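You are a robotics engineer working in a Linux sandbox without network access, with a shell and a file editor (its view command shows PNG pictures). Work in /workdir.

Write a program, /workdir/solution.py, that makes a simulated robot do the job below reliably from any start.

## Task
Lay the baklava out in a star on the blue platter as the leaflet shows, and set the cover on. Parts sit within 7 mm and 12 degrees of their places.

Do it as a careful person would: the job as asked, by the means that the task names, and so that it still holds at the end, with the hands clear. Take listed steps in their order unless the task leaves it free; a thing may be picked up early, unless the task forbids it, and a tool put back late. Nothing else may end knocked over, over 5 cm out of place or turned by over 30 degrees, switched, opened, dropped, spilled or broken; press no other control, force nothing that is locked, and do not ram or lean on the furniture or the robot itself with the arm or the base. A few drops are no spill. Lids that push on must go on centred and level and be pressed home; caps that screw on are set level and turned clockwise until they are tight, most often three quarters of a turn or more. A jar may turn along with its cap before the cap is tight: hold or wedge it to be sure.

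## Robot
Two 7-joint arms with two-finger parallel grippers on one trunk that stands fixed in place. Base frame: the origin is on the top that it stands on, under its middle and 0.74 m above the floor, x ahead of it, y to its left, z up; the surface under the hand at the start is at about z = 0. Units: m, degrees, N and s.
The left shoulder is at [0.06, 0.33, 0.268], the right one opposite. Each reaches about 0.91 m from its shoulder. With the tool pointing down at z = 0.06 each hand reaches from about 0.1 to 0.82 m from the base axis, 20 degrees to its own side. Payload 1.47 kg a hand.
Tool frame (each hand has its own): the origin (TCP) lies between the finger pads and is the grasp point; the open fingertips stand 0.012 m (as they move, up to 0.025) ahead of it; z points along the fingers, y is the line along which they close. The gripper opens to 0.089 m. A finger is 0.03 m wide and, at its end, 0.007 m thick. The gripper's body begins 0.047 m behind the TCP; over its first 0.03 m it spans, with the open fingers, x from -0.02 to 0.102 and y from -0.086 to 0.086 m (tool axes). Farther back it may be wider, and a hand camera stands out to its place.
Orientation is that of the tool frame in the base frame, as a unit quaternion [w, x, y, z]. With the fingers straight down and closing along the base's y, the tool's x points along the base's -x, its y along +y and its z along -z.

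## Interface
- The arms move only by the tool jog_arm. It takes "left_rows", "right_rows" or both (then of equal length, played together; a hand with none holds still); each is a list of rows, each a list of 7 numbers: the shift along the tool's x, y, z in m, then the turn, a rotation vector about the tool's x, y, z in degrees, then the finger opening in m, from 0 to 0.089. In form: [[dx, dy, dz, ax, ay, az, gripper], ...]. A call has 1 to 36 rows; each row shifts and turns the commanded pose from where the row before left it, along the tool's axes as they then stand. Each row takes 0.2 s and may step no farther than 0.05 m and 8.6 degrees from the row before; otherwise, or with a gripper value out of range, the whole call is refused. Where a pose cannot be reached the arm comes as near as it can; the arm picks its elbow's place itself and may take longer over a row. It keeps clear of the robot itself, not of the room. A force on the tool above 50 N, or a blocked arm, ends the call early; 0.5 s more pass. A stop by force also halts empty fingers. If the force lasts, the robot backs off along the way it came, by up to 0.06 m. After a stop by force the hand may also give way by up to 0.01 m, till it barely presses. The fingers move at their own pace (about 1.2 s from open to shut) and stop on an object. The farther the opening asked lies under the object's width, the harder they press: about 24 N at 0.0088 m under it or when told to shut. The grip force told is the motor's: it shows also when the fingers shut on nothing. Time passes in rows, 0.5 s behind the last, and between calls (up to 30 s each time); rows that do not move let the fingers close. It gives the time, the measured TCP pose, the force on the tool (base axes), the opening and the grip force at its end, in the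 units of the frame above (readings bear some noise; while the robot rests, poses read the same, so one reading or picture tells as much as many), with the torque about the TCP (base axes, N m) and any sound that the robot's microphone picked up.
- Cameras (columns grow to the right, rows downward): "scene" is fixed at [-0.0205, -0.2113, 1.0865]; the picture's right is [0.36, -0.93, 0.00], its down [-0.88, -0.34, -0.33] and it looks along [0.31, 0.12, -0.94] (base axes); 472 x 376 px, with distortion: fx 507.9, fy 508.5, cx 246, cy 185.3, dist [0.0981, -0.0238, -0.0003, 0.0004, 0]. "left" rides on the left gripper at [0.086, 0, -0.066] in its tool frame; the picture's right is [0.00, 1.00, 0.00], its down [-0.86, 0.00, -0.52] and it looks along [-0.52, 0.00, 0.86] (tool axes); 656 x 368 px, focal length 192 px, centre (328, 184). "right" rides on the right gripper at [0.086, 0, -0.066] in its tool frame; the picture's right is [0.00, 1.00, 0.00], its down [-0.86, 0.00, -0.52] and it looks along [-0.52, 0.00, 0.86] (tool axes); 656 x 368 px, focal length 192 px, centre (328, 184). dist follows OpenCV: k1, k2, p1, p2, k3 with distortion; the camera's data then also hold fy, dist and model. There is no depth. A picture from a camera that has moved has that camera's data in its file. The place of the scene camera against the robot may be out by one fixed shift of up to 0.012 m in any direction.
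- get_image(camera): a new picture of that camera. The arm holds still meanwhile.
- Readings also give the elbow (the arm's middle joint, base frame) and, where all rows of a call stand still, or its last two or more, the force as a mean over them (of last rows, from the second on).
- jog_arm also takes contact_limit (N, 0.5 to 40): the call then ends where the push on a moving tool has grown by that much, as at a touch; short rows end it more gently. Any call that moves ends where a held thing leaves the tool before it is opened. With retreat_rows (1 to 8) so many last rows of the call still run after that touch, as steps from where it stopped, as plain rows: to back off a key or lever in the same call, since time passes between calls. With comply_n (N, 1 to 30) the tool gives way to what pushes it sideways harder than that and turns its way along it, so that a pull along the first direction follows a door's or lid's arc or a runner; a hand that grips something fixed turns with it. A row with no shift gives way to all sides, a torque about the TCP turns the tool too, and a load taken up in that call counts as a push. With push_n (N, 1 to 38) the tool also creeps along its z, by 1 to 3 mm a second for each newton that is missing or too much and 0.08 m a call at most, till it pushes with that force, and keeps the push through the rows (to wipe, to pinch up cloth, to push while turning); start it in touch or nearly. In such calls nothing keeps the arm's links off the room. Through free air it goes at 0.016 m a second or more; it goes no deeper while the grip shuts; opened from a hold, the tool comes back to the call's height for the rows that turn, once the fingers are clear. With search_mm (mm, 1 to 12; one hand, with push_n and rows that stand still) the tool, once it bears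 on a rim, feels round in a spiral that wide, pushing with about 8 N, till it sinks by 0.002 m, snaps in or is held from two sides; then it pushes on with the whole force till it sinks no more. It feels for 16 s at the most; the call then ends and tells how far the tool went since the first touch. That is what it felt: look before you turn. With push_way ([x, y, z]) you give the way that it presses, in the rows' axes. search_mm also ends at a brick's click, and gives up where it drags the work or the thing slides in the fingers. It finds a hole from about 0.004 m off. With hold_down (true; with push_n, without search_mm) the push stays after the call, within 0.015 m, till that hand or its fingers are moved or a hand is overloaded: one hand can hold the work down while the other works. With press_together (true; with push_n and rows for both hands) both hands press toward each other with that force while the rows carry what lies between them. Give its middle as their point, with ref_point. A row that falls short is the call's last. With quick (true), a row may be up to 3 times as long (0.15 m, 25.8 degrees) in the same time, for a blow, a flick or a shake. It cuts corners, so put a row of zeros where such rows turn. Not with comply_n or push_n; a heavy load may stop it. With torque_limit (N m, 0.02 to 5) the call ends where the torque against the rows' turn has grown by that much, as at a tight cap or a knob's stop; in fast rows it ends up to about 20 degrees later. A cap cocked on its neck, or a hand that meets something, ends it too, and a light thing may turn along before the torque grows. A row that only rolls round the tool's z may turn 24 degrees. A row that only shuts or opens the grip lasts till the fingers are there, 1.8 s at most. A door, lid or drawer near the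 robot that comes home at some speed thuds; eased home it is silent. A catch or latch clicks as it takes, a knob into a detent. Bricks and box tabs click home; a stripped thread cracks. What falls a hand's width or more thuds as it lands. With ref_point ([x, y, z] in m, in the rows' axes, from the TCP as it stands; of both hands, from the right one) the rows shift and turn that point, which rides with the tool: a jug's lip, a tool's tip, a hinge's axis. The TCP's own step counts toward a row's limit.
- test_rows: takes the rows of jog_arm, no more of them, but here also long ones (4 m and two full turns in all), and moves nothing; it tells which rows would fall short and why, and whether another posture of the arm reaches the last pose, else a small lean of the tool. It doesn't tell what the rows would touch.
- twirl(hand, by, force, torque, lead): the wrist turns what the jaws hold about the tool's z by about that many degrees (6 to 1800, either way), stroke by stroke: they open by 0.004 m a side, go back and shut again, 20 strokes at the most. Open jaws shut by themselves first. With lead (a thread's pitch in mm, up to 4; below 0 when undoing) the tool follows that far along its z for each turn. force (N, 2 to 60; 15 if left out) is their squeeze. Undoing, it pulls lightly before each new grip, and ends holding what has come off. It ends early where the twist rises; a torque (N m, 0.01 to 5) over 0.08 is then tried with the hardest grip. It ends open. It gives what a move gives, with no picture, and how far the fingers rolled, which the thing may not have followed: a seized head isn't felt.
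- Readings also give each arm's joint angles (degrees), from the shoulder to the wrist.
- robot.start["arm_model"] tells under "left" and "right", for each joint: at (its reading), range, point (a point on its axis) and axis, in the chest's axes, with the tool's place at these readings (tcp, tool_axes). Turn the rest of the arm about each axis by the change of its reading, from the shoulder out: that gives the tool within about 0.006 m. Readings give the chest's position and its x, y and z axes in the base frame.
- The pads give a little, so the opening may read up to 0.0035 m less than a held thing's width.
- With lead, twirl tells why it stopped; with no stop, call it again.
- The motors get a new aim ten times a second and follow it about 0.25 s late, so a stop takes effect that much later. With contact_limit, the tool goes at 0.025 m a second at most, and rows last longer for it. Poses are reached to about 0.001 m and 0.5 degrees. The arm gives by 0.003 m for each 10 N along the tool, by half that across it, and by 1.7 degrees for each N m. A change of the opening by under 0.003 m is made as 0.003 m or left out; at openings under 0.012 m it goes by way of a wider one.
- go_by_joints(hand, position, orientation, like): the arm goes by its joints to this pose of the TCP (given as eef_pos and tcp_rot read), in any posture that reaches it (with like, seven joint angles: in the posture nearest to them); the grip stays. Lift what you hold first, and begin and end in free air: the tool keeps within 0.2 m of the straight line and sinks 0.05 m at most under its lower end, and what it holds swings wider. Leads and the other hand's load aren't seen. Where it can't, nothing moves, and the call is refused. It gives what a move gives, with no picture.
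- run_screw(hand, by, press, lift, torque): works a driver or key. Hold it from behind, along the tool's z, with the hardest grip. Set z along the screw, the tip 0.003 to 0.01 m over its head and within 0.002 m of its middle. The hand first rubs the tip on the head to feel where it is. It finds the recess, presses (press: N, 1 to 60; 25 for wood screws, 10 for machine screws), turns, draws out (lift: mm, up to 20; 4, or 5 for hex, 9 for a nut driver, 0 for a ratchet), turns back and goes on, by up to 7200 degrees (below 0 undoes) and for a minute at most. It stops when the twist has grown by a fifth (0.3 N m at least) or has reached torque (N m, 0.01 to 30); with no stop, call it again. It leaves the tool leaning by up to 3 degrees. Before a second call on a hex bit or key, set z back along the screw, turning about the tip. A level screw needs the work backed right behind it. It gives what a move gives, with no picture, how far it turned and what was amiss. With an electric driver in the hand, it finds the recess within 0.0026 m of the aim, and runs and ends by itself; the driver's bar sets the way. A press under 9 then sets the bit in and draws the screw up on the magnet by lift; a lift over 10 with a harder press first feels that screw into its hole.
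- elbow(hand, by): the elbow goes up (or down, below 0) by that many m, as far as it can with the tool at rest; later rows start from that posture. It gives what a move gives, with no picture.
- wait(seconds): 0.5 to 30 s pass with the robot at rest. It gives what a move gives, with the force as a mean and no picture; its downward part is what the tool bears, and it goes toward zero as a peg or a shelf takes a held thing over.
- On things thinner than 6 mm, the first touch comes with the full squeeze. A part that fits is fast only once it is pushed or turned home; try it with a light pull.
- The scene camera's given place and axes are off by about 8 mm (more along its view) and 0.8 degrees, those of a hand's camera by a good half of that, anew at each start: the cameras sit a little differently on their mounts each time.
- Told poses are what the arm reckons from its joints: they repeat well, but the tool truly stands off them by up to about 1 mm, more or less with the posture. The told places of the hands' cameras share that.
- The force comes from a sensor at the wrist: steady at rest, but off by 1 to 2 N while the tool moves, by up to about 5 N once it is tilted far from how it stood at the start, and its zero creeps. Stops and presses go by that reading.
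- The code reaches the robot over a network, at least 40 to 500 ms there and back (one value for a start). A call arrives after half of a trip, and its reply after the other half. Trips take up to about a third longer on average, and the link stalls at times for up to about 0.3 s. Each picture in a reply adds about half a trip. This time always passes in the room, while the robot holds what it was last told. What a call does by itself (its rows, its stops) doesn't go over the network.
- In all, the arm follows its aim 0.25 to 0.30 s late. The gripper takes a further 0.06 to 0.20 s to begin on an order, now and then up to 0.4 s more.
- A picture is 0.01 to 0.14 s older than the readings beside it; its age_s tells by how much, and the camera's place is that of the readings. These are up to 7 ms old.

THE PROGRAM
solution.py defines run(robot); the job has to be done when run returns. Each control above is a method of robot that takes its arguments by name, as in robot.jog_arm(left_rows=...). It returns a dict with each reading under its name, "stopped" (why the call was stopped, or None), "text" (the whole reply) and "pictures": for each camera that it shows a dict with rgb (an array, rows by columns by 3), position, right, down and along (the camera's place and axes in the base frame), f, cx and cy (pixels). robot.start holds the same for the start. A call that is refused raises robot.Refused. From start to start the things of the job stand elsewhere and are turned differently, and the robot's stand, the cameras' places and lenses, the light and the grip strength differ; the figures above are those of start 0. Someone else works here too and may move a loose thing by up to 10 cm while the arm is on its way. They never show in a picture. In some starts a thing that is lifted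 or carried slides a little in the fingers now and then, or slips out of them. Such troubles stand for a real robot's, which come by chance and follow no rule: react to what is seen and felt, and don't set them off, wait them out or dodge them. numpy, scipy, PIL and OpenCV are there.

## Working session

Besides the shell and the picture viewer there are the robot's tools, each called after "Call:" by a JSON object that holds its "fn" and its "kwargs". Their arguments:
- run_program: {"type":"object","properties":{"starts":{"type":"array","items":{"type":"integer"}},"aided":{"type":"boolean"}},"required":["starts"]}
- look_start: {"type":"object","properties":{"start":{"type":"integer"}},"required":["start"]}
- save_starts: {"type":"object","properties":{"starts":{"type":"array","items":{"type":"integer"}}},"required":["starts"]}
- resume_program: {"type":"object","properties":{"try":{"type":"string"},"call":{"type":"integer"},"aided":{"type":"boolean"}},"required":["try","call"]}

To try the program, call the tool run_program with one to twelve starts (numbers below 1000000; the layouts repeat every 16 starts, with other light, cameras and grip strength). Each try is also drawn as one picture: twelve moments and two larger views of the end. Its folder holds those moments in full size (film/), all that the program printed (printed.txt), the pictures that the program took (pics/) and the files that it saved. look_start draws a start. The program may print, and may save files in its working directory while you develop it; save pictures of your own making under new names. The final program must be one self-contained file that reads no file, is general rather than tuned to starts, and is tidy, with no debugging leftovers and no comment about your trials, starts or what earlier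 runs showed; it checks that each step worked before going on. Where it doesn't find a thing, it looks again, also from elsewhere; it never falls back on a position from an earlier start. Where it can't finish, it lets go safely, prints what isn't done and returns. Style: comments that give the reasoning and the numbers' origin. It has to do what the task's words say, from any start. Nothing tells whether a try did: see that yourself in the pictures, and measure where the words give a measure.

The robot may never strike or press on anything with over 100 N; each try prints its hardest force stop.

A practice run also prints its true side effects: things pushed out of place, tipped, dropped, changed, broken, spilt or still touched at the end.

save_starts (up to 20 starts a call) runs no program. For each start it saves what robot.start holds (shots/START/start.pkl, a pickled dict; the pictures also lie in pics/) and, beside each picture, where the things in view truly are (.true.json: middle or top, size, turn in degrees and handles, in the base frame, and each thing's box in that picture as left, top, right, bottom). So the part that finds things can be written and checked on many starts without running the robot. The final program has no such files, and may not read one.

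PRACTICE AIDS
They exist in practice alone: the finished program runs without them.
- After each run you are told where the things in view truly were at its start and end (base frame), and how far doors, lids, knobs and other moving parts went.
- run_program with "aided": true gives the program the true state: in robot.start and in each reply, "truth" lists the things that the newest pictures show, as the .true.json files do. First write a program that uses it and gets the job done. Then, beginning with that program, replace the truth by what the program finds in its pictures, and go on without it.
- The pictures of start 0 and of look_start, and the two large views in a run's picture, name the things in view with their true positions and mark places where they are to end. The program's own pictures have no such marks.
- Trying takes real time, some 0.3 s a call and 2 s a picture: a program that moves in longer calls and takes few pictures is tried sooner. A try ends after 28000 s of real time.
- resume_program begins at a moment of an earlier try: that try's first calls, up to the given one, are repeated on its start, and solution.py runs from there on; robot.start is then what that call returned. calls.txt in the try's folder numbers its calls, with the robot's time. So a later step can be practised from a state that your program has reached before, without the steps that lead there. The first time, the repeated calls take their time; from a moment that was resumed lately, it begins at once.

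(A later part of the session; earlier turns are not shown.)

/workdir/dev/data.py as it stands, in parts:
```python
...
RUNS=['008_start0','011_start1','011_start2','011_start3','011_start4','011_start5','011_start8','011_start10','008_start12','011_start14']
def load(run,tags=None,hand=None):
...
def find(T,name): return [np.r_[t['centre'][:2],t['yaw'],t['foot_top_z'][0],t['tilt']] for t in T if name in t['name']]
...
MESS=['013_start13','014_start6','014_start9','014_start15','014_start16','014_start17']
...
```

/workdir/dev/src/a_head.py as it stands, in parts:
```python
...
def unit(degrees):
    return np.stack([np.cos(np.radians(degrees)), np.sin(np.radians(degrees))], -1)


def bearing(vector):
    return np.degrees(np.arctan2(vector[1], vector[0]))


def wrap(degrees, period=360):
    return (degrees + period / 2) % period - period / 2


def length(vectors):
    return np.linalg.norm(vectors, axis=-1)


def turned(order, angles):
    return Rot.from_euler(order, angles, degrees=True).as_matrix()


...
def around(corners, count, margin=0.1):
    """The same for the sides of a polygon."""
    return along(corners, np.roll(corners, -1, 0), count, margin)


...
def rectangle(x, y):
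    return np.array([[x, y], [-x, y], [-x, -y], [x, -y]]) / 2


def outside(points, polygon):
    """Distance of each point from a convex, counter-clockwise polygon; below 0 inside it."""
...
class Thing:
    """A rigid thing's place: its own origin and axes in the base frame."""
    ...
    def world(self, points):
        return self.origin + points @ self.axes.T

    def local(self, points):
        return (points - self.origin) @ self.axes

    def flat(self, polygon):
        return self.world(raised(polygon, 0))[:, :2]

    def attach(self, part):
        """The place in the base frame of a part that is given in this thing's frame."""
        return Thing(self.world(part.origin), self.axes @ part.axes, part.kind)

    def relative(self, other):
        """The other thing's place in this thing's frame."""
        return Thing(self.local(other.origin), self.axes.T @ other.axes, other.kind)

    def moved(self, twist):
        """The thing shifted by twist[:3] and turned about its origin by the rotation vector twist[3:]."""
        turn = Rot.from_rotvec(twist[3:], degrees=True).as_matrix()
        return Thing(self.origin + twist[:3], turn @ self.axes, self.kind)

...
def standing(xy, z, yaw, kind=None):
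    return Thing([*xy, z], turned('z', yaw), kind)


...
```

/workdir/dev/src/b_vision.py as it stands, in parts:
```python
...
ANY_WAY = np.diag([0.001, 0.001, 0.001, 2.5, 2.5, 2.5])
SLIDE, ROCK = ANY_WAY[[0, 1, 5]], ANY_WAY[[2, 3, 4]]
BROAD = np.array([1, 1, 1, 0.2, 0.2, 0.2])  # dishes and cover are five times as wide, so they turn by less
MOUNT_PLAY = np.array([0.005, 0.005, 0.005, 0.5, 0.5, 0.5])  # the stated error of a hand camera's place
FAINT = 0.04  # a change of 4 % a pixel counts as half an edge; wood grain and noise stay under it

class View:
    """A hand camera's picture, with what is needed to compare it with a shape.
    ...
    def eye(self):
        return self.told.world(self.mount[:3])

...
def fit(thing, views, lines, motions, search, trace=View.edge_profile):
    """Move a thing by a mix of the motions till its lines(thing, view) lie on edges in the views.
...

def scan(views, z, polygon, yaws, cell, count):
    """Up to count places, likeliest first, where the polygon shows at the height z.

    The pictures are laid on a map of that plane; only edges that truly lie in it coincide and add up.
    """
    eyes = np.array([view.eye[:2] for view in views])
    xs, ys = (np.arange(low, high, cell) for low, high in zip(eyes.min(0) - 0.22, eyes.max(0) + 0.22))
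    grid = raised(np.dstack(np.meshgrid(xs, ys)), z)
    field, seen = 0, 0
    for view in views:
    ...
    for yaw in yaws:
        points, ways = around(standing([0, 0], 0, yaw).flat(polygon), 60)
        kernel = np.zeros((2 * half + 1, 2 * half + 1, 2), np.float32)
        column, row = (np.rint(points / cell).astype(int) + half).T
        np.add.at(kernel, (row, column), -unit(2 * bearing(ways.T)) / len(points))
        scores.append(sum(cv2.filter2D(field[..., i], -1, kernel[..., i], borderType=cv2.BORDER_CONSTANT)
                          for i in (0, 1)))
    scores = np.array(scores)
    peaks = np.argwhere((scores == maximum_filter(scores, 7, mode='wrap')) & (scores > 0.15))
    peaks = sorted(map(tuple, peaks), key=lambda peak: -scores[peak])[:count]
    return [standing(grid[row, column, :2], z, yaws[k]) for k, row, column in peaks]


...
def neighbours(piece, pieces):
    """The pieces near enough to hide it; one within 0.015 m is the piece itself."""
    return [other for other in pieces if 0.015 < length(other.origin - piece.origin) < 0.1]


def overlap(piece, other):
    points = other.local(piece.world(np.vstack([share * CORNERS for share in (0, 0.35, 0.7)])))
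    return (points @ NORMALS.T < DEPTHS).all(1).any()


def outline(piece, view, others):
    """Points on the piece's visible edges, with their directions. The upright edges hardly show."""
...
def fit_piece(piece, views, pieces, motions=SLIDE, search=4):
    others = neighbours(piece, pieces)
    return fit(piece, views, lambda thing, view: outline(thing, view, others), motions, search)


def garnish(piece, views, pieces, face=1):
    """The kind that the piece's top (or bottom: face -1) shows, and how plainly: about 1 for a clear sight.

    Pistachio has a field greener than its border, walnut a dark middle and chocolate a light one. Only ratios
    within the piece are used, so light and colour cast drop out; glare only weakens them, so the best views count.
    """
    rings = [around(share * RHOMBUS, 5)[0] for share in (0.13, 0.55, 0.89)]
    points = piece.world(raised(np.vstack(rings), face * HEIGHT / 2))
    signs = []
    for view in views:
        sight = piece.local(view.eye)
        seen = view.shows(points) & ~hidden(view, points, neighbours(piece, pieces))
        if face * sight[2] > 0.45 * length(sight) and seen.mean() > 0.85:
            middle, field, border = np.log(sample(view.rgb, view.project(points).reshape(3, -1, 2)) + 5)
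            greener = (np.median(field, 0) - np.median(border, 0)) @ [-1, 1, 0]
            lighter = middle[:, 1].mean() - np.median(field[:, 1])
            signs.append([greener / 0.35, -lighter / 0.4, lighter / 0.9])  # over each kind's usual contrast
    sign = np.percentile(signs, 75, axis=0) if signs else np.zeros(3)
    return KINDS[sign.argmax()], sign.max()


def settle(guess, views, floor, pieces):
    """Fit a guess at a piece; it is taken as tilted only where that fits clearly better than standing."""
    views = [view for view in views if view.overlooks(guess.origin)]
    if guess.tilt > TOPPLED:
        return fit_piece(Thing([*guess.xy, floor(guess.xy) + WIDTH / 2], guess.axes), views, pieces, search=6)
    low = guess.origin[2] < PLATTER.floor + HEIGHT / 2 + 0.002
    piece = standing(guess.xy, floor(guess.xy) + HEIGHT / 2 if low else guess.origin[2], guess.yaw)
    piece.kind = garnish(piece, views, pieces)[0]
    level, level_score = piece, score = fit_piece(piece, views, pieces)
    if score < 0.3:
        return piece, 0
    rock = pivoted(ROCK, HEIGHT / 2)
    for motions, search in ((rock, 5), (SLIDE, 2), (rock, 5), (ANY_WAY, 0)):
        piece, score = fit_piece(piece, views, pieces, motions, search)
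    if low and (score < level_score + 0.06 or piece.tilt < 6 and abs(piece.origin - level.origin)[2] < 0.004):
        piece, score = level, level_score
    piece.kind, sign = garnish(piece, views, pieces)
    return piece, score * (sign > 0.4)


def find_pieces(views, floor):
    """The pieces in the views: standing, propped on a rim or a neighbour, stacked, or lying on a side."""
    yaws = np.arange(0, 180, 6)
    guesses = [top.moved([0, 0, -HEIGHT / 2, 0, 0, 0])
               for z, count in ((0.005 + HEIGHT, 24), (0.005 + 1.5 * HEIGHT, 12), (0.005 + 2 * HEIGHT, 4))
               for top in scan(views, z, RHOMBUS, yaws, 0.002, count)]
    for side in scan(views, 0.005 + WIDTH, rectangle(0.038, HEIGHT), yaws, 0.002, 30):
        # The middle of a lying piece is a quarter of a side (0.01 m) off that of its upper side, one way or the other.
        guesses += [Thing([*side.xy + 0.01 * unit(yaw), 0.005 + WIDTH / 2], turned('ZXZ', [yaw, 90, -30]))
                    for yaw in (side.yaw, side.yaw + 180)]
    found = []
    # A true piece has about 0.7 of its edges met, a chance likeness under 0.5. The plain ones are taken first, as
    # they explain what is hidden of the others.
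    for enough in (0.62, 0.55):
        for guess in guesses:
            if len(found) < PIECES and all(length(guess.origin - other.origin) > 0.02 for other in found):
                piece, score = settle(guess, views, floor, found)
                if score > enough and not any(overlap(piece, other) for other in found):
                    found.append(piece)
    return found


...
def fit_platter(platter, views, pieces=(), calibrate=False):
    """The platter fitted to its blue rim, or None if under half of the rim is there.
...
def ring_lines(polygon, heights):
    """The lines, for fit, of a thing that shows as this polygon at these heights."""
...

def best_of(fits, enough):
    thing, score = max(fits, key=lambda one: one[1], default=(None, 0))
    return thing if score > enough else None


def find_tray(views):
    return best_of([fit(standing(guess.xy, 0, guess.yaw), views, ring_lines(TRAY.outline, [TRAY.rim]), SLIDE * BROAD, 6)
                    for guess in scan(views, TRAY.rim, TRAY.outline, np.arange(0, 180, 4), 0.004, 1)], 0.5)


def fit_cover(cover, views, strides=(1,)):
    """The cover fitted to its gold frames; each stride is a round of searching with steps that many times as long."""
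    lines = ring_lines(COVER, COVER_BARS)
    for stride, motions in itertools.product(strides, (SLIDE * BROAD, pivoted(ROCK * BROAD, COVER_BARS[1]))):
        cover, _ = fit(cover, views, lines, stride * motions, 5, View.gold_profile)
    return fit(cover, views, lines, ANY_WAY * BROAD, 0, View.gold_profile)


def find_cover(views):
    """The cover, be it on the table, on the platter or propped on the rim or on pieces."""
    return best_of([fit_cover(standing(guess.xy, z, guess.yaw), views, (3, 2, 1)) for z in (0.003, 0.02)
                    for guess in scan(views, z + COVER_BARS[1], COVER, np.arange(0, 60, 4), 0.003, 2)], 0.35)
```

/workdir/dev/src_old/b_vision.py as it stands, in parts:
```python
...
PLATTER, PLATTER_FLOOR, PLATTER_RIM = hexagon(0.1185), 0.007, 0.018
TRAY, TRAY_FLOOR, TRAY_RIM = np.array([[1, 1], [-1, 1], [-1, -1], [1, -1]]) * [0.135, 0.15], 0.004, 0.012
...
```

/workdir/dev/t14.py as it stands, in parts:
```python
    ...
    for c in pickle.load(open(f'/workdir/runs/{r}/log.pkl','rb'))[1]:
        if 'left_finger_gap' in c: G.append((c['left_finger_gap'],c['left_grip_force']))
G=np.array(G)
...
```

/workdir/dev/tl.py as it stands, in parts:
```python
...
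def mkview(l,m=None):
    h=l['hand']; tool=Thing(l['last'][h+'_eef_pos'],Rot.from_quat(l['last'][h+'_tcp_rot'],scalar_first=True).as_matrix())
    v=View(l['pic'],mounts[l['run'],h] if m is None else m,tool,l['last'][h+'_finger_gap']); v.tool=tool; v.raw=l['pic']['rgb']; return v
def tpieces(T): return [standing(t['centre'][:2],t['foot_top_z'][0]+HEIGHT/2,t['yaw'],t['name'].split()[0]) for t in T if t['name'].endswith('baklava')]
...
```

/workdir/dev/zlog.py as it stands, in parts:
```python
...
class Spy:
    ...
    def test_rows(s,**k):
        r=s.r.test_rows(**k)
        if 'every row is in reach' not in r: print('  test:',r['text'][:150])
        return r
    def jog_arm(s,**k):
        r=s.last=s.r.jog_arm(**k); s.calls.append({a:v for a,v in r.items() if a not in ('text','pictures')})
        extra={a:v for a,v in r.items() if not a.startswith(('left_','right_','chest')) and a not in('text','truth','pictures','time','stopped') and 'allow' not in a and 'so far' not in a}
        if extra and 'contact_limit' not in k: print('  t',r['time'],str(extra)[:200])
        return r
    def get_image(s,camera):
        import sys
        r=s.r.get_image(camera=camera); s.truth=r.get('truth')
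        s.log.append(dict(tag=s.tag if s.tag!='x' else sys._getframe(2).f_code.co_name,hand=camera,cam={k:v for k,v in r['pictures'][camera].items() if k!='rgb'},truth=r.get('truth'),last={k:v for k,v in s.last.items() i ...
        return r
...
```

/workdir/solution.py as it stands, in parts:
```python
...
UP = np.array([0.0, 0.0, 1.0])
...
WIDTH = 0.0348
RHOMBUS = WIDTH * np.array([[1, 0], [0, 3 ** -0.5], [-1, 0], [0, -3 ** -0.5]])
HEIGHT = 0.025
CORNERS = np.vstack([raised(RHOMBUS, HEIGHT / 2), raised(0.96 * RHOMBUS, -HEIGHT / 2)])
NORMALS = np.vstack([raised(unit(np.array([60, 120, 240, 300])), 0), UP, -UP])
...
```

View /workdir/tmp/a.png

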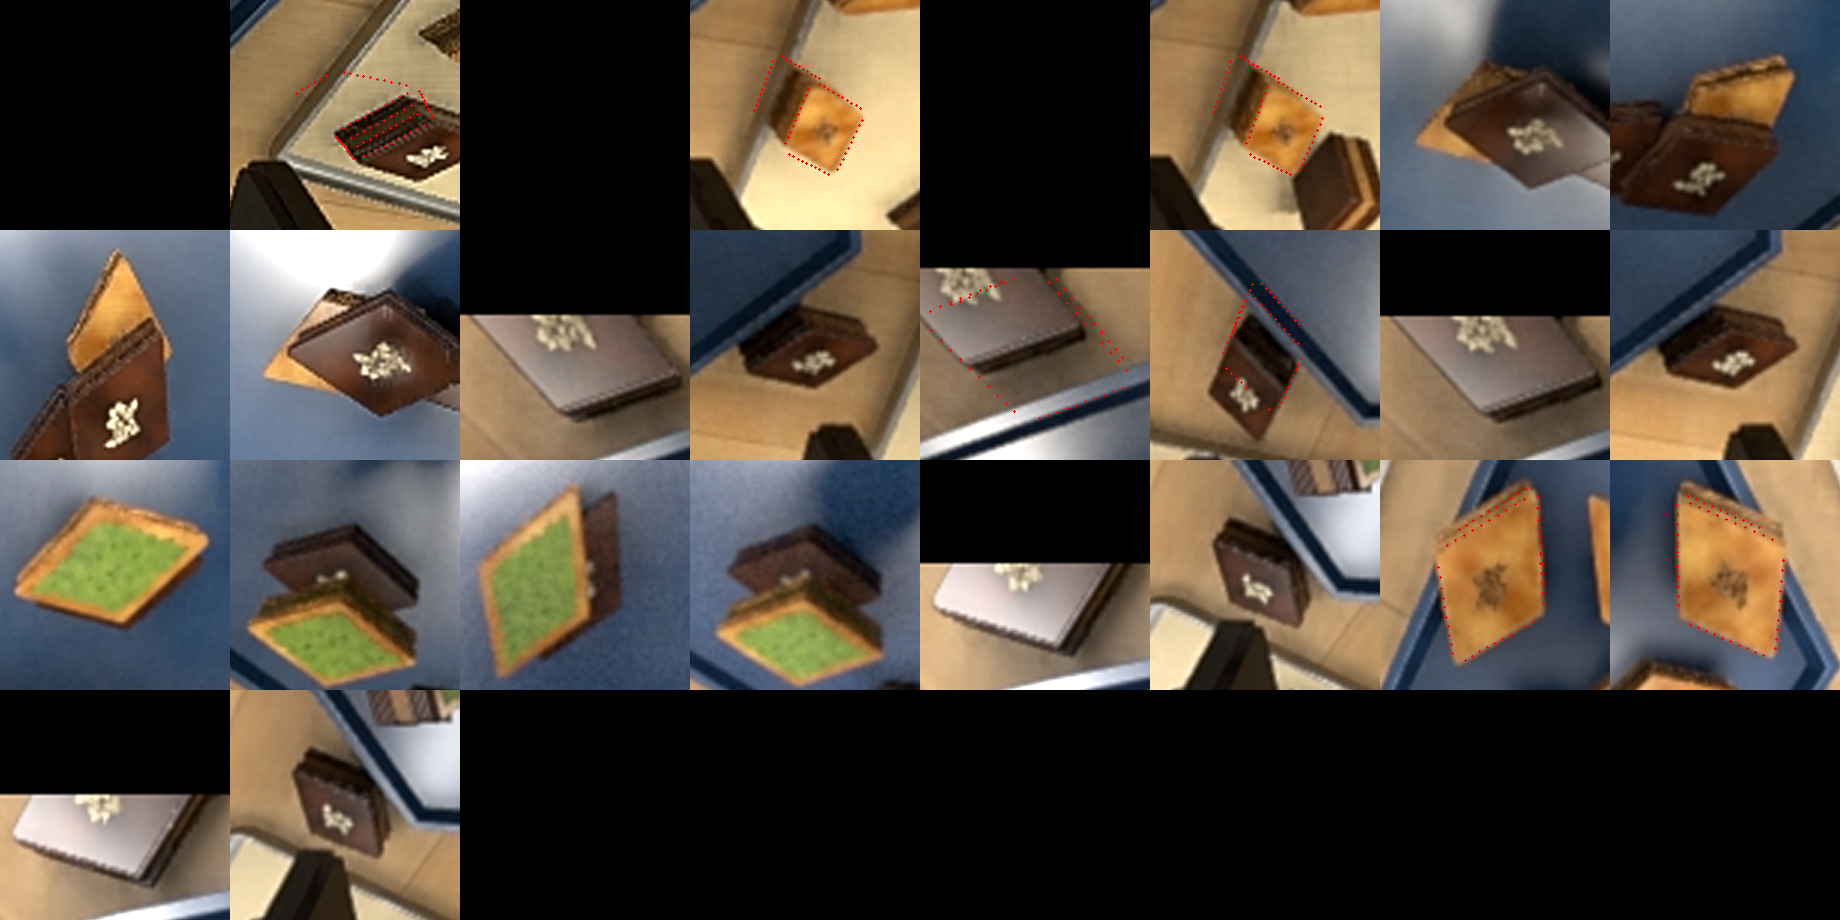

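```bash
cd /workdir/dev; python - <<'E'
s=open('src/b_vision.py').read()
s=s.replace('def scan(views, z, polygon, yaws, cell, count):\n    """Up to count places, likeliest first, where the polygon shows at the height z.','def scan(views, z, polygon, yaws, cell, count, least=0.15):\n    """Up to count places, likeliest first, where at least that share of the polygon shows at the height z.')
s=s.replace('(scores > 0.15))','(scores > least))')
s=s.replace('''    return piece, score * (sign > 0.4)''','''    possible = piece.world(CORNERS)[:, 2].min() > -0.003 and sign > 0.4
    return piece, score * possible''')
a=s.index("    guesses = [top.moved"); b=s.index("    found = []")
s=s[:a]+'''    dish = (PLATTER.floor + TRAY.floor) / 2
    guesses = [top.moved([0, 0, -HEIGHT / 2, 0, 0, 0])
               for bottom, count in ((dish, 24), (0, 12), (dish + HEIGHT / 2, 12), (dish + HEIGHT, 4))
               for top in scan(views, bottom + HEIGHT, RHOMBUS, yaws, 0.002, count)]
    for side in scan(views, dish + WIDTH, rectangle(0.038, HEIGHT), yaws, 0.002, 30):
        # A lying piece's middle is a quarter of a side (0.01 m) off that of its upper side, one way or the other.
        guesses += [Thing([*side.xy + 0.01 * unit(yaw), dish + WIDTH / 2], turned('ZXZ', [yaw, 90, -30]))
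                    for yaw in (side.yaw, side.yaw + 180)]
'''+s[b:]
a=s.index('def best_of'); b=s.index('def fit_cover')
s=s[:a]+'''def find_tray(views):
    for guess in scan(views, TRAY.rim, TRAY.outline, np.arange(0, 180, 4), 0.004, 1, least=0.48):
        return fit(standing(guess.xy, 0, guess.yaw), views, ring_lines(TRAY.outline, [TRAY.rim]), SLIDE * BROAD, 6)[0]
    return None


'''+s[b:]
a=s.index("    return best_of([fit_cover")
s=s[:a]+'''    fits = [fit_cover(standing(guess.xy, z, guess.yaw), views, (3, 2, 1)) for z in (0.003, 0.02)
            for guess in scan(views, z + COVER_BARS[1], COVER, np.arange(0, 60, 4), 0.003, 2)]
    cover, score = max(fits, key=lambda one: one[1], default=(None, 0))
    return cover if score > THERE else None
'''
s=s.replace("FAINT = 0.04 ","THERE = 0.42  # a thing has 0.55 to 0.8 of its lines met where it is, and up to about 0.3 where it isn't\nFAINT = 0.04 ")
open('src/b_vision.py','w').write(s)
E
cat > src/c_arm.py <<'E'

# ------------------------------------------------------------------------------------------------------ an arm

SIDE = {'left': 1, 'right': -1}
SHOULDER = {'left': np.array([0.06, 0.33, 0.268]), 'right': np.array([0.06, -0.33, 0.268])}  # each on a column
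MAST = np.array([0.03, 0.0])  # the scene camera's, between the columns
DOWN = np.diag([-1.0, 1.0, -1.0])
OPEN = 0.089
TIP = 0.0245  # how far the fingertips stand ahead of the TCP when they are as far apart as a piece is wide
WRIST = np.array([0, 0, -0.247])  # where the wrist's axes meet, in the tool's frame (from the arm model)


def pose_of(xy, z, yaw, lean=0.0):
    """A pose is x, y, z and the yaw, lean and roll from straight down; the yaw counts on as the wrist winds."""
    return np.array([*xy, z, yaw, lean, 0], float)


def tool_at(pose):
    return Thing(pose[:3], turned('ZYX', pose[3:]) @ DOWN)


def shifted(pose, shift):
    return pose + np.r_[shift, 0, 0, 0]


def at_height(pose, z):
    return shifted(pose, (z - pose[2]) * UP)


class Arm:
    """Moves one hand to absolute poses. It keeps track of the commanded pose, from which rows count."""

    def __init__(self, robot, hand):
        self.robot, self.hand, self.reply = robot, hand, robot.start
        self.side, self.shoulder = SIDE[hand], SHOULDER[hand]
        self.gap, self.mount = OPEN, np.zeros(6)
        self.take_measured_pose()

    def read(self, name):
        return self.reply[f'{self.hand}_{name}']

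    @property
    def tool(self):
        w, x, y, z = self.read('tcp_rot')
        return Thing(self.read('eef_pos'), Rot.from_quat([x, y, z, w]).as_matrix())

    @property
    def holding(self):
        """The fingers are never told to shut fully, so any grip force over the noise (0.2 N) is a held thing's."""
        return self.read('grip_force') > 0.6

    def easy_yaw(self, xy):
        """The yaw at which the last joint is in the middle of its range, with the wrist over xy."""
        return bearing(xy - self.shoulder[:2]) + self.side * 180

    def pose_for(self, tool, joint=0):
        """The tool's place as a pose, wound so that the last joint is nearest to that angle."""
        yaw, lean, roll = Rot.from_matrix(tool.axes @ DOWN).as_euler('ZYX', degrees=True)
        wound = self.easy_yaw(tool.world(WRIST)[:2]) + self.side * joint
        return np.r_[tool.origin, wound + wrap(yaw - wound), lean, roll]

    def take_measured_pose(self):
        self.pose = self.pose_for(self.tool, self.read('joint angles')[6])

    def rows(self, poses, step, turn):
        rows, last = [], tool_at(self.pose)
        for start, goal in zip([self.pose, *poses], poses):
            count = int(np.ceil(max(1, length((goal - start)[:3]) / step, length((goal - start)[3:]) / turn)))
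            for tool in map(tool_at, np.linspace(start, goal, count + 1)[1:]):
                twist = Rot.from_matrix(last.axes.T @ tool.axes).as_rotvec(degrees=True)
                rows.append(np.r_[last.local(tool.origin), twist, self.gap].tolist())
                last = tool
        return rows

    def move(self, *poses, step=0.035, turn=6.0, gap=None, **limits):
        """Go through the poses by step and turn a row; tells whether the hand got there without a stop."""
        self.gap = self.gap if gap is None else gap
        rows = self.rows(poses, step, turn)
        for first in range(0, len(rows), 36):
            self.reply = self.robot.jog_arm(**{f'{self.hand}_rows': rows[first:first + 36]}, **limits)
            if self.reply['stopped']:
                break
        if self.reply['stopped'] or length(self.tool.origin - poses[-1][:3]) > 0.004:
            self.take_measured_pose()
            return False
        self.pose = poses[-1]
        return True

    def grip(self, gap):
        self.move(self.pose, self.pose, gap=gap)

    def in_the_clear(self, xy):
        """The nearest place where the hand can swing its camera all round, clear of columns, mast and leaflet."""
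        xy = np.array([np.clip(xy[0], 0.21, 0.41), xy[1]])
        for hand, shoulder in SHOULDER.items():
            away = xy - shoulder[:2]
            xy = xy + away * max(0, (0.25 if hand == self.hand else 0.21) / length(away) - 1)
        return xy

    def route(self, start, goal):
        def cleared(pose):
            return np.r_[self.in_the_clear(pose[:2]), pose[2:]]

        if length(start[:2] - goal[:2]) < 0.02 and abs(start[3] - goal[3]) < 20:
            return [goal]
        poses = [start, *map(cleared, np.linspace(cleared(start), cleared(goal), 5)), goal]
        return [after for before, after in zip(poses, poses[1:]) if not np.allclose(before, after)]

    def reaches(self, poses):
        try:
            return 'every row is in reach' in self.robot.test_rows(**{f'{self.hand}_rows': self.rows(poses, 1, 60)})
        except self.robot.Refused:
            return False

    def look(self):
        picture = self.robot.get_image(camera=self.hand)['pictures'][self.hand]
        return View(picture, self.mount, self.tool, self.read('finger_gap'))
E
cat > src/d_plan.py <<'E'

# ---------------------------------------------------------------------------------------- the plan of the table

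def footprint(piece):
    corners = piece.world(CORNERS)[:, :2]
    return corners[ConvexHull(corners).vertices]


def top_of(piece):
    return piece.world(CORNERS)[:, 2].max()


def sits_at(piece, place, shift=0.0045, turn=7):
    """Of the task's 7 mm and 12 degrees, the rest is left for the error of measuring."""
    return (piece.kind == place.kind and length(piece.origin - place.origin) < shift
            and abs(wrap(piece.yaw - place.yaw, 180)) < turn and piece.tilt < turn)


# A finger's end as (along it, outward from its pad, back from its tip): the plate and a thicker boss behind it.
FINGER = np.array([(x, y, 0) for x in np.linspace(-0.015, 0.015, 9) for y in (0.003, 0.007)]
                  + [(x, 0.0125, 0.0085) for x in np.linspace(-0.0085, 0.0085, 5)])


class Table:
    """Where the things were last seen, and the twelve places of the star."""

    def __init__(self):
        self.platter = self.tray = None
        self.pieces, self.places = [], []

    def dishes(self):
        return [(dish.flat(shape.outline), shape)
                for dish, shape in ((self.tray, TRAY), (self.platter, PLATTER)) if dish]

    def floor(self, xy):
        return max([0] + [shape.floor for polygon, shape in self.dishes() if outside(xy, polygon) < 0])

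    def height(self, points, without):
        """How high things reach at each point, leaving out one piece."""
        z = np.zeros(points.shape[:-1])
        for polygon, shape in self.dishes():
            distance = outside(points, polygon)
            z = np.select([distance < -shape.wall, distance < 0], [shape.floor, shape.rim], z)
        for piece in self.pieces:
            if piece is not without and length(points[..., :2] - piece.xy).min() < 0.04:
                z = np.maximum(z, top_of(piece) * (outside(points, footprint(piece)) < 0))
        return z

    def headroom(self):
        """The least height for what travels; a held piece may slide down by 0.02 m and still touch nothing."""
        return max([PLATTER.floor + HEIGHT, *map(top_of, self.pieces)]) + 0.025

    def on_platter(self, piece):
        return outside(footprint(piece), self.platter.flat(PLATTER.outline)).min() < 0

    def odd(self, piece):
        """Whether the piece does anything else than stand flat on a floor."""
        return piece.tilt > 5 or piece.origin[2] > self.floor(piece.xy) + HEIGHT / 2 + 0.005

    def set_platter(self, platter):
        """Its six sides are alike: count from the corner to the right at first, and later from the same corner."""
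        old = self.platter
        yaw = old.yaw if old else -90
        self.platter = standing(platter.xy, 0, yaw + wrap(platter.yaw - yaw, 60))
        if old:
            for thing in self.places + [piece for piece in self.pieces if length(piece.xy - old.xy) < 0.11]:
                thing.put(self.platter.attach(old.relative(thing)))
        else:
            self.places = [
                self.platter.attach(standing(radius * unit(angle), PLATTER.floor + HEIGHT / 2, angle + turn, kind))
                for kind, radius, first, turn in LEAFLET for angle in range(first, 360, 120)]

    def add_survey(self, views):
        """Enter the pieces found under a survey. Gives the places of doubtful ones, which need a look from above."""
        middle = views[0].tool.xy
        found = find_pieces(views, self.floor)
        # Height and tilt come from comparing all three pictures, and they share only the middle of the survey.
        sure = [piece for piece in found if length(piece.xy - middle) < (0.08 if self.odd(piece) else 0.21)]
        self.pieces = sure + [piece for piece in self.pieces if length(piece.xy - middle) > 0.08
                              and not any(overlap(piece, other) for other in sure)]
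        return [piece.xy for piece in found if self.odd(piece) and piece not in sure]

    def follow(self, view, target=None, held=()):
        """Correct the plan near the hand from one picture; the target piece has to be in it."""
        if length(view.tool.xy - self.platter.xy) < 0.13:
            platter = fit_platter(self.platter, [view], [*self.pieces, *held])
            if not platter or length(platter.xy - self.platter.xy) > 0.008:
                raise Upset('the platter is not where it was')
            self.set_platter(platter)
        for piece in self.pieces:
            others = neighbours(piece, [*self.pieces, *held])
            near = length(piece.xy - view.tool.xy) < 0.085 and not self.odd(piece)
            if piece is target or near and len(outline(piece, view, others)[0]) >= 40:
                seen, score = fit_piece(piece, [view], others, search=6 if piece is target else 4)
                if score < THERE:
                    raise Upset(f'a {piece.kind or "lying"} piece is not where it was')
                piece.put(seen)

    def open_places(self):
        return [place for place in self.places if not any(sits_at(piece, place) for piece in self.pieces)]

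    def spare_places(self, piece):
        """The roomiest places to put the piece aside: on the tray, or anywhere on a dish if it has to be tipped."""
        lying = piece.tilt > TOPPLED
        grid = np.array(list(itertools.product(np.linspace(-1, 1, 9), repeat=2)))
        spots = self.tray.flat(grid * ([0.06, 0.075] if lying else [0.085, 0.1]))
        if lying:
            spots = np.vstack([spots, self.platter.flat(0.035 * grid)])
        room = np.min([outside(spots, footprint(other)) for other in self.pieces if other is not piece]
                      + [length(spots - SHOULDER['left'][:2]) - 0.16], 0)  # the hand needs 0.16 m to the column
        places = []
        for _ in range(3):
            xy = spots[room.argmax()]
            room[length(spots - xy) < 0.04] = -1
            place = Thing([*xy, self.floor(xy) + (WIDTH if lying else HEIGHT) / 2], piece.axes if lying else np.eye(3))
            places += [place.moved([0, 0, 0, 0, 0, turn]) for turn in (0, 60, 120)]
        return places

    def finger_room(self, grip, place, without):
        """How far each finger (+y, -y) could stand off a piece at that place before it meets something."""
        offs = np.arange(-0.003, 0.0145, 0.001)
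        ends = (FINGER + [0, grip.width / 2, -TIP]) + offs[:, None, None] * [0, 1, 0]
        points = place.attach(grip.tool).world(np.array([ends * [1, 1, -1], ends * [1, -1, -1]]))
        free = (points[..., 2] > self.height(points, without)).all(2)
        return offs[0] + 0.001 * (np.cumprod(free, 1).sum(1) - 1)

    def options(self):
        """Sets of moves (piece, places that it may go to), the most wanted set first."""
        vacant = self.open_places()
        due = [place for place in vacant if self.places.index(place) // 3 == self.places.index(vacant[0]) // 3]
        loose = [piece for piece in self.pieces if not any(sits_at(piece, place) for place in self.places)]
        strays = [piece for piece in loose if self.on_platter(piece)]
        wanted = [piece for piece in loose if piece.kind == due[0].kind or self.odd(piece)]
        # Strays go first, before the star closes round them. A piece that can't go straight to its place is put
        # aside, to be gripped afresh; where it can't be gripped at all, its neighbours make way.
        for group in (strays, wanted):
            yield [(piece, due) for piece in group if piece.kind == due[0].kind]
            yield [(piece, self.spare_places(piece)) for piece in group]
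            yield [(other, self.spare_places(other)) for other in self.pieces if other not in group
                   and any(outside(around(footprint(piece), 5)[0], footprint(other)).min() < 0.013 for piece in group)]


# ----------------------------------------------------------------------------------------------- choosing a move

# tool is the tool's place in the piece's frame; sink is how far the fingertips go down past the piece's top.
Grip = namedtuple('Grip', 'tool width sink cost')
Move = namedtuple('Move', 'cost arm piece grip place half_turn')

# The hand's outermost points in the tool's frame: camera, finger links and body.
HAND = np.array([(x, side * y, z) for side in (1, -1) for x, y, z in (
    (0.102, 0.015, -0.055), (0.102, 0, -0.085), (0.02, 0.068, -0.06), (-0.02, 0.068, -0.06),
    (-0.057, 0.02, -0.1), (-0.035, 0.05, -0.08), (0.035, 0.05, -0.08))])
IMPOSSIBLE = 10


def tightness(margin, ample):
    """A cost that grows from 0 at an ample margin to 1 at none, and rules the move out below that."""
    return IMPOSSIBLE if margin < 0 else max(0, 1 - margin / ample) ** 2


def strain(arm, tool):
    """How near the tool's place is to the arm's limits and to the tall things."""
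    wrist, hand = tool.world(WRIST), tool.world(HAND)
    stretch = length(wrist - arm.shoulder)
    wound = abs(wrap(tool.yaw + 180 - arm.easy_yaw(wrist[:2])))
    posts = min(length(hand[:, :2] - post[:2]).min() for post in (MAST, *SHOULDER.values()))
    # The leaflet's stand is behind the dishes, from 0.465 m out, and leans back by 0.53 m a metre of height.
    back = (0.465 + 0.53 * hand[:, 2] - hand[:, 0]).min()
    return (tightness(stretch - 0.195, 0.04) + tightness(0.715 - stretch, 0.04)  # elbow folded, elbow straight
            + tightness(160 - wound, 30) + tightness(posts - 0.075, 0.015)
            + min(tightness(back, 0.03), 1 + 100 * abs(back)) + tightness(hand[:, 2].min() - 0.038, 0.03))


def grips(piece):
    """The ways to take the piece by two opposite faces. A deep grip in the middle holds best; a shallow one or one
    off the middle fits narrower gaps, and a lean in the pads' plane gives reach."""
    if piece.tilt > TOPPLED:
        up, faces, top, width = piece.axes[2], NORMALS[4:], WIDTH / 2, HEIGHT
    else:
        up, faces, top, width = UP, NORMALS[:4], HEIGHT / 2, WIDTH + COATING * (piece.kind == 'chocolate')
    for lean in (0, 10, -10, 20, -20, 30):
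        leaning, corner = turned('y', -lean), 0.015 * abs(np.sin(np.radians(lean)))
        for face, sink, off in itertools.product(faces, (0.02, 0.008 + corner / 2), (0, 0.006, -0.006)):
            side = np.cross(up, face)
            axes = np.column_stack([side, face, -up]) @ leaning
            tool = Thing(up * (top - sink + corner) + off * side - TIP * axes[:, 2], axes)
            yield Grip(tool, width, sink, abs(lean) / 60 + 0.8 * (sink < 0.02) + 0.3 * (off != 0))


def goal_of(move):
    """A piece fits its place either way round."""
    return move.place.moved([0, 0, 0, 0, 0, 180 * move.half_turn])


class Planner:
    """Finds the easiest move that has room for the fingers and is in an arm's reach."""

    def __init__(self, table):
        self.table, self.failed = table, []

    def effort(self, arm, tool):
        """A place of the tool at which something went wrong counts as harder, so that another way gets its turn."""
        again = sum(arm is other and length(tool.origin - bad.origin) < 0.01 and abs(tool.axes - bad.axes).max() < 0.15
                    for other, bad in self.failed)
        return strain(arm, tool) + 0.7 * again

    def cramp_at_pick(self, piece, grip):
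        return tightness(self.table.finger_room(grip, piece, piece).min() - 0.0045, 0.006)

    def cramp_at_place(self, piece, grip, goal):
        """The piece goes down where there is most room and then sideways, so only the sum of both sides counts."""
        room = self.table.finger_room(grip, goal, piece)
        return tightness(room.sum() - 0.0055, 0.004) + tightness(room.min() + 0.0025, 0.002)

    def clear(self, place, piece, z):
        """Whether nothing but the piece itself reaches above z within the footprint of the place."""
        rim = around(footprint(place), 9, 0)[0] - place.xy
        return self.table.height(place.xy + np.vstack([rim * 0.95, rim * 0.5]), piece).max() < z

    def best(self, arms, options, held=None):
        """The best of the options, or None. The first arm is preferred; held is the grip on a piece already held."""
        moves = []
        for piece, places in options:
            if not held and not self.clear(piece, piece, top_of(piece) + 0.004):
                continue
            ends = [Move(0, None, piece, None, place, half_turn) for place in places for half_turn in (0, 1)
                    if self.clear(place, piece, self.table.floor(place.xy) + 0.001)]
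            goals = [goal_of(end) for end in ends]
            for arm, grip in itertools.product(arms, [held] if held else grips(piece)):
                start = piece.attach(grip.tool)
                cost = 0 if held else grip.cost + self.effort(arm, start) + 2 * (arm is not arms[0])
                for end, goal in zip(ends, goals if cost < IMPOSSIBLE else []):
                    tool = goal.attach(grip.tool)
                    way = length(tool.xy - start.xy) / 5 + abs(wrap(tool.yaw - start.yaw)) / 1000
                    moves.append(end._replace(cost=cost + way + self.effort(arm, tool), arm=arm, grip=grip))
        best, least = None, IMPOSSIBLE
        for move in sorted(moves, key=lambda one: one.cost):  # room is slow to work out, so only as far as needed
            if move.cost >= least:
                break
            cost = move.cost + (0 if held else self.cramp_at_pick(move.piece, move.grip))
            if cost < least:
                cost += self.cramp_at_place(move.piece, move.grip, goal_of(move))
            if cost < least:
                best, least = move, cost
        return best
E
cat > src/e_job.py <<'E'

# ----------------------------------------------------------------------------------------------------- the job

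class Upset(Exception):
    """Something is not as planned: free the hand, look the table over and go on."""


class Stuck(Exception):
    """There is no way to go on."""


class Job:
    def __init__(self, robot):
        self.left, self.right = Arm(robot, 'left'), Arm(robot, 'right')
        self.arm = None  # the one at work; the other waits at its side of the table
        self.table = Table()
        self.planner = Planner(self.table)
        self.current = None  # the move under way
        self.up_to_date = self.covered = False

    # Moving and looking.

    def go(self, goal, **how):
        """Move through free air. The last row stands still, so that a picture taken next shows the hand at rest."""
        arm = self.arm
        loaded = arm.holding and 'gap' not in how
        for _ in range(3):
            arrived = arm.move(*arm.route(arm.pose, goal), goal, **how)
            if loaded and not arm.holding:
                raise Upset('the load slipped out of the fingers')
            if arrived:
                return
            if 'left the tool' not in str(arm.reply['stopped']):  # that stop also comes where the load only slides
                break
        raise Upset('the hand was held up on its way')

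    def rise(self, z):
        if self.arm.pose[2] < z - 0.002:
            self.go(at_height(self.arm.pose, z), step=0.02)

    def park(self):
        self.rise(0.2)
        self.go(pose_of([0.36, self.arm.side * 0.56], 0.24, self.arm.side * 110))  # out of the other arm's way

    def use(self, arm):
        if not self.arm:
            for self.arm in (self.left, self.right):  # both hands start close over the leaflet's top (0.265 m)
                x, y, z, yaw = self.arm.pose[:4]
                self.arm.move(pose_of([min(x, 0.38), y], max(z, 0.27), yaw))
        if arm is not self.arm:
            self.park()
            self.arm = arm

    def survey(self, xy, z):
        """Three pictures from as near over xy as the hand can turn round, with the camera on three sides."""
        arm = self.arm
        away = arm.in_the_clear(xy) - arm.shoulder[:2]
        xy = arm.shoulder[:2] + away * min(1, 0.64 / length(away))  # its reach with the tool straight down
        yaws = arm.easy_yaw(xy) + np.array([-105, 0, 105])
        self.rise(0.15)
        views = []
        for yaw in yaws if arm.pose[3] < yaws[1] else yaws[::-1]:
            self.go(pose_of(xy, z, yaw), gap=OPEN, turn=8)
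            views.append(arm.look())
        return views

    def seek(self, name, find, xy, z):
        """Survey at xy, and then round about it, till the thing is found; one seen off to a side is seen again."""
        for shift in ((0, 0), (0, 0.15), (0, -0.15), (0.1, 0.05), (-0.1, -0.05), (0, 0.3), (0, -0.3)):
            views = self.survey(xy + np.array(shift), z)
            thing = find(views)
            if thing and length(self.arm.in_the_clear(thing.xy) - views[0].tool.xy) > 0.05:
                views = self.survey(thing.xy, z)
                thing = find(views)
            if thing:
                return thing, views
        raise Stuck(f'the {name} was not found')

    def look_at_platter(self):
        """Find the platter and what is on it; this also calibrates the working hand's camera."""
        table = self.table
        platter, views = self.seek('platter', find_platter, table.platter.xy if table.platter else (0.31, -0.1), 0.19)
        table.pieces = [piece for piece in table.pieces if not table.on_platter(piece)]
        table.set_platter(platter)
        return table.add_survey(views)

    def look_for_missing(self, spots):
        """Survey the spots in turn while pieces are missing; a doubtful sighting is looked at first."""
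        table, seen = self.table, []
        while spots and len(table.pieces) < PIECES and len(seen) < 10:
            xy = spots.pop(0)
            if all(length(xy - other) > 0.04 for other in seen):
                seen.append(xy)
                spots = table.add_survey(self.survey(xy, 0.17)) + spots

    def take_stock(self):
        table = self.table
        hand = [self.arm.pose[:2]] if self.arm else []
        self.use(self.left)  # the tray is to the left of the platter
        table.pieces = []
        doubtful = self.look_at_platter()
        table.tray, views = self.seek('tray', find_tray, table.tray.xy if table.tray else table.platter.xy + [0, 0.33],
                                      0.21)
        doubtful += table.add_survey(views)
        self.look_for_missing([xy for xy in doubtful if all(length(xy - piece.xy) > 0.01 for piece in table.pieces)])
        if not any(top_of(piece) > 1.8 * HEIGHT + TRAY.floor for piece in table.pieces):  # else one may lie under it
            between = (table.platter.xy + table.tray.xy) / 2
            self.look_for_missing([*hand, between, *table.tray.flat(0.7 * TRAY.outline),
                                   *table.platter.flat(0.7 * PLATTER.outline[::2])])
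        self.up_to_date = True

    # Handling a piece.

    def close_on(self, width):
        """Shut in the gripper's least steps till it bears. It presses 2.7 N for each mm under the piece's width, so
        0.002 m holds the 0.5 N well and stays under the 7 N that dent; a piece caught askew isn't crushed."""
        arm, last = self.arm, width - 0.002
        for gap in np.linspace(arm.gap, last, max(1, int((arm.gap - last) / 0.0031)) + 1)[1:]:
            arm.grip(gap)
            if arm.read('grip_force') > 1.8:
                break
        if not arm.holding or arm.read('finger_gap') > width + 0.005:
            self.release(arm.gap + 0.008)
            raise Upset('the fingers did not close on the sides of the piece')

    def release(self, gap):
        """Open, and draw the fingers out slowly between the neighbours."""
        arm = self.arm
        arm.grip(min(gap, OPEN))
        self.go(shifted(arm.pose, 0.025 * UP), step=0.008)

    def pick(self, move):
        arm, table, piece, grip = self.arm, self.table, move.piece, move.grip
        up = UP if piece.tilt > TOPPLED else piece.axes[:, 2]

        def tips_at(height):
            """The pose with the fingertips that high above the piece's top."""
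            return shifted(arm.pose_for(piece.attach(grip.tool)), (height + grip.sink) * up)

        z = max(table.headroom() + TIP + 0.008, tips_at(0.016)[2])
        self.rise(z)
        self.go(at_height(tips_at(0.016), z), gap=grip.width + 0.012)
        self.go(tips_at(0.016), step=0.015)
        table.follow(arm.look(), piece)
        room = table.finger_room(grip, piece, piece).min()
        if room < 0.0025:
            raise Upset('there is no room for a finger beside the piece')
        self.go(tips_at(0.005), gap=grip.width + (0.012 if room > 0.0085 else room))
        # A stop takes 0.3 s, so the tips pass the height of the tops at 5 mm a second: a touch stays gentle.
        if not (arm.move(tips_at(-0.003), step=0.001, contact_limit=2.5)
                and arm.move(tips_at(-grip.sink), step=0.003, contact_limit=3)):
            raise Upset('a finger met something on its way down')
        self.close_on(grip.width)
        table.pieces.remove(piece)
        lift = table.headroom() - piece.world(CORNERS)[:, 2].min()
        self.go(shifted(arm.pose, max(lift, 0.02) * UP), step=0.012)

    def place(self, move):
        arm, table, piece, grip = self.arm, self.table, move.piece, move.grip
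        self.go(at_height(arm.pose_for(goal_of(move).attach(grip.tool)), arm.pose[2]), step=0.03)
        # One picture shows both the place and how the piece sits in the fingers, so the camera's errors cancel.
        view = arm.look()
        held = fit_held(view.tool.attach(grip.tool.relative(standing([0, 0], 0, 0, piece.kind))), view)
        table.follow(view, held=[held])
        grip = grip._replace(tool=held.relative(view.tool))
        tool = goal_of(move).attach(grip.tool)
        goal = arm.pose_for(tool)
        # The star's gaps are 14 mm and a finger's boss is 12.5 mm thick: go down up to 4 mm toward the roomier side.
        room = table.finger_room(grip, goal_of(move), piece)
        aside = tool.axes[:, 1] * np.clip((room[0] - room[1]) / 2, -0.004, 0.004)
        self.go(at_height(shifted(goal, aside), min(arm.pose[2], goal[2] + HEIGHT + 0.012)))
        arm.move(shifted(goal, aside + 0.005 * UP), step=0.004, contact_limit=3)
        if arm.pose[2] > goal[2] + 0.012 or not arm.holding:
            raise Upset('the piece did not get down to its place')
        self.go(at_height(shifted(goal, aside / 5), arm.pose[2]))
        arm.move(shifted(goal, aside / 5 - 0.004 * UP), step=0.0015, contact_limit=2)
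        piece.put(goal_of(move))
        table.pieces.append(piece)
        self.release(max(grip.width, arm.read('finger_gap')) + 0.0028)
        self.rise(0.1)
        table.follow(arm.look(), piece)

    def tip_upright(self, piece):
        pass

    def ways_of(self, move):
        """The poses of a move, for a test of reach."""
        arm = move.arm
        start, goal = (arm.pose_for(place.attach(move.grip.tool)) for place in (move.piece, goal_of(move)))
        over_start, over_goal = at_height(start, 0.095), at_height(goal, 0.095)
        return [*arm.route(arm.pose, over_start), start, over_start, *arm.route(over_start, over_goal), goal]

    def move_a_piece(self):
        table, planner = self.table, self.planner
        arms = sorted((self.left, self.right), key=lambda arm: arm is not self.arm)
        move = next(filter(None, (planner.best(arms, options) for options in table.options())), None)
        if not move:
            raise Upset(f'no {table.open_places()[0].kind} piece can be found and moved')
        if move.arm is not self.arm:
            self.use(move.arm)
            self.look_for_missing(self.look_at_platter())
            return
        planner.failed += [(move.arm, place.attach(move.grip.tool)) for place in (move.piece, goal_of(move))]
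        if self.arm.reaches(self.ways_of(move)):
            self.current, self.up_to_date = move, not table.odd(move.piece)  # what it lay on may shift or show
            self.pick(move)
            self.place(move)
            self.current = None
            del planner.failed[-2:]
            if move.piece.tilt > TOPPLED:
                self.tip_upright(move.piece)

    def free_the_hand(self):
        """After an upset, put a piece that is still held back on the tray."""
        move, self.current = self.current, None
        if move and self.arm.holding:
            self.rise(self.table.headroom() + TIP + HEIGHT)
            aside = self.planner.best([self.arm], [(move.piece, self.table.spare_places(move.piece))], move.grip)
            if aside:
                self.place(aside)
        self.let_go()

    def let_go(self):
        """Lower whatever is held till it rests, open and rise."""
        arm = self.arm
        if arm and arm.holding:
            arm.move(at_height(arm.pose, TIP + 0.002), step=0.002, contact_limit=2.5)
            self.release(arm.read('finger_gap') + 0.005)

    # The cover.

    def knob_grip(self, cover, goal):
        """The easiest place of the tool on the round knob, in the cover's frame."""
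        def cost(tool):
            at_cover, at_goal = cover.attach(tool), goal.attach(tool)
            outward = abs(wrap(at_goal.yaw - 90)) / 500  # from the left, the camera keeps off leaflet and column
            return self.planner.effort(self.arm, at_cover) + strain(self.arm, at_goal) + outward + (180 - tool.tilt) / 60

        tools = []
        for yaw, lean in itertools.product(range(0, 360, 15), (0, 10, -10, 20, -20)):
            axes = tool_at(pose_of([0, 0], 0, yaw, lean)).axes
            tips = KNOB_TOP - 0.022 + 0.015 * abs(np.sin(np.radians(lean)))  # 7 mm above the glass
            tools.append(Thing(tips * UP - TIP * axes[:, 2], axes))
        return min(tools, key=cost)

    def see_cover(self, expected):
        view = self.arm.look()
        cover, score = fit_cover(expected, [view], (2, 1))
        if score < THERE:
            raise Upset('the cover is not where it was')
        return cover, view

    def lift_cover(self, cover, grip):
        arm = self.arm
        self.go(shifted(arm.pose_for(cover.attach(grip)), 0.055 * UP), gap=0.06)
        cover, _ = self.see_cover(cover)
        pose = arm.pose_for(cover.attach(grip))
        self.go(shifted(pose, 0.028 * UP))
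        if not arm.move(pose, step=0.004, contact_limit=4):
            raise Upset('a finger met the cover on its way down')
        arm.grip(KNOB_WIDTH - 0.01)  # the full squeeze: the cover weighs 3 N
        if not arm.holding or abs(arm.read('finger_gap') - KNOB_WIDTH) > 0.003:
            self.release(0.06)
            raise Upset('the fingers did not close on the knob')
        self.go(shifted(pose, 0.052 * UP), step=0.01)

    def lower_cover(self, grip, goal):
        """Set the held cover down at the goal, and let go only if it gets there."""
        arm = self.arm
        pose = arm.pose_for(goal.attach(grip))
        self.go(at_height(pose, arm.pose[2]), step=0.02, turn=4)
        arm.move(shifted(pose, -0.004 * UP), step=0.002, contact_limit=3.5)
        if arm.pose[2] > pose[2] + 0.008 and arm.holding:
            raise Upset('the cover did not get down to its place')
        self.release(0.06)

    def carry_cover(self, cover, xy, z):
        """Take the cover to xy, with its corners as the platter's."""
        arm, table = self.arm, self.table

        def goal_at(middle):
            return standing(middle, z, cover.yaw + wrap(table.platter.yaw - cover.yaw, 60))

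        grip = self.knob_grip(cover, goal_at(xy))
        self.lift_cover(cover, grip)
        over = at_height(arm.pose_for(goal_at(xy).attach(grip)), arm.pose[2])
        for pose in (arm.pose, over):  # it is wide: keep to the side that is farther from the leaflet
            self.go(np.r_[min(arm.pose[0], over[0]), pose[1:]], step=0.02, turn=4)
        self.go(over, step=0.02, turn=4)
        held, view = self.see_cover(arm.tool.attach(grip.relative(standing([0, 0], 0, 0))))
        if z:
            table.follow_star([view])
            xy = table.platter.xy
        self.lower_cover(held.relative(view.tool), goal_at(xy))

    def cover_up(self):
        table = self.table
        cover, _ = self.seek('cover', find_cover, table.platter.xy - [0, 0.33], 0.22)
        self.carry_cover(cover, table.platter.xy, PLATTER.floor)
        cover, views = self.seek('cover', find_cover, table.platter.xy, 0.22)
        self.covered = True

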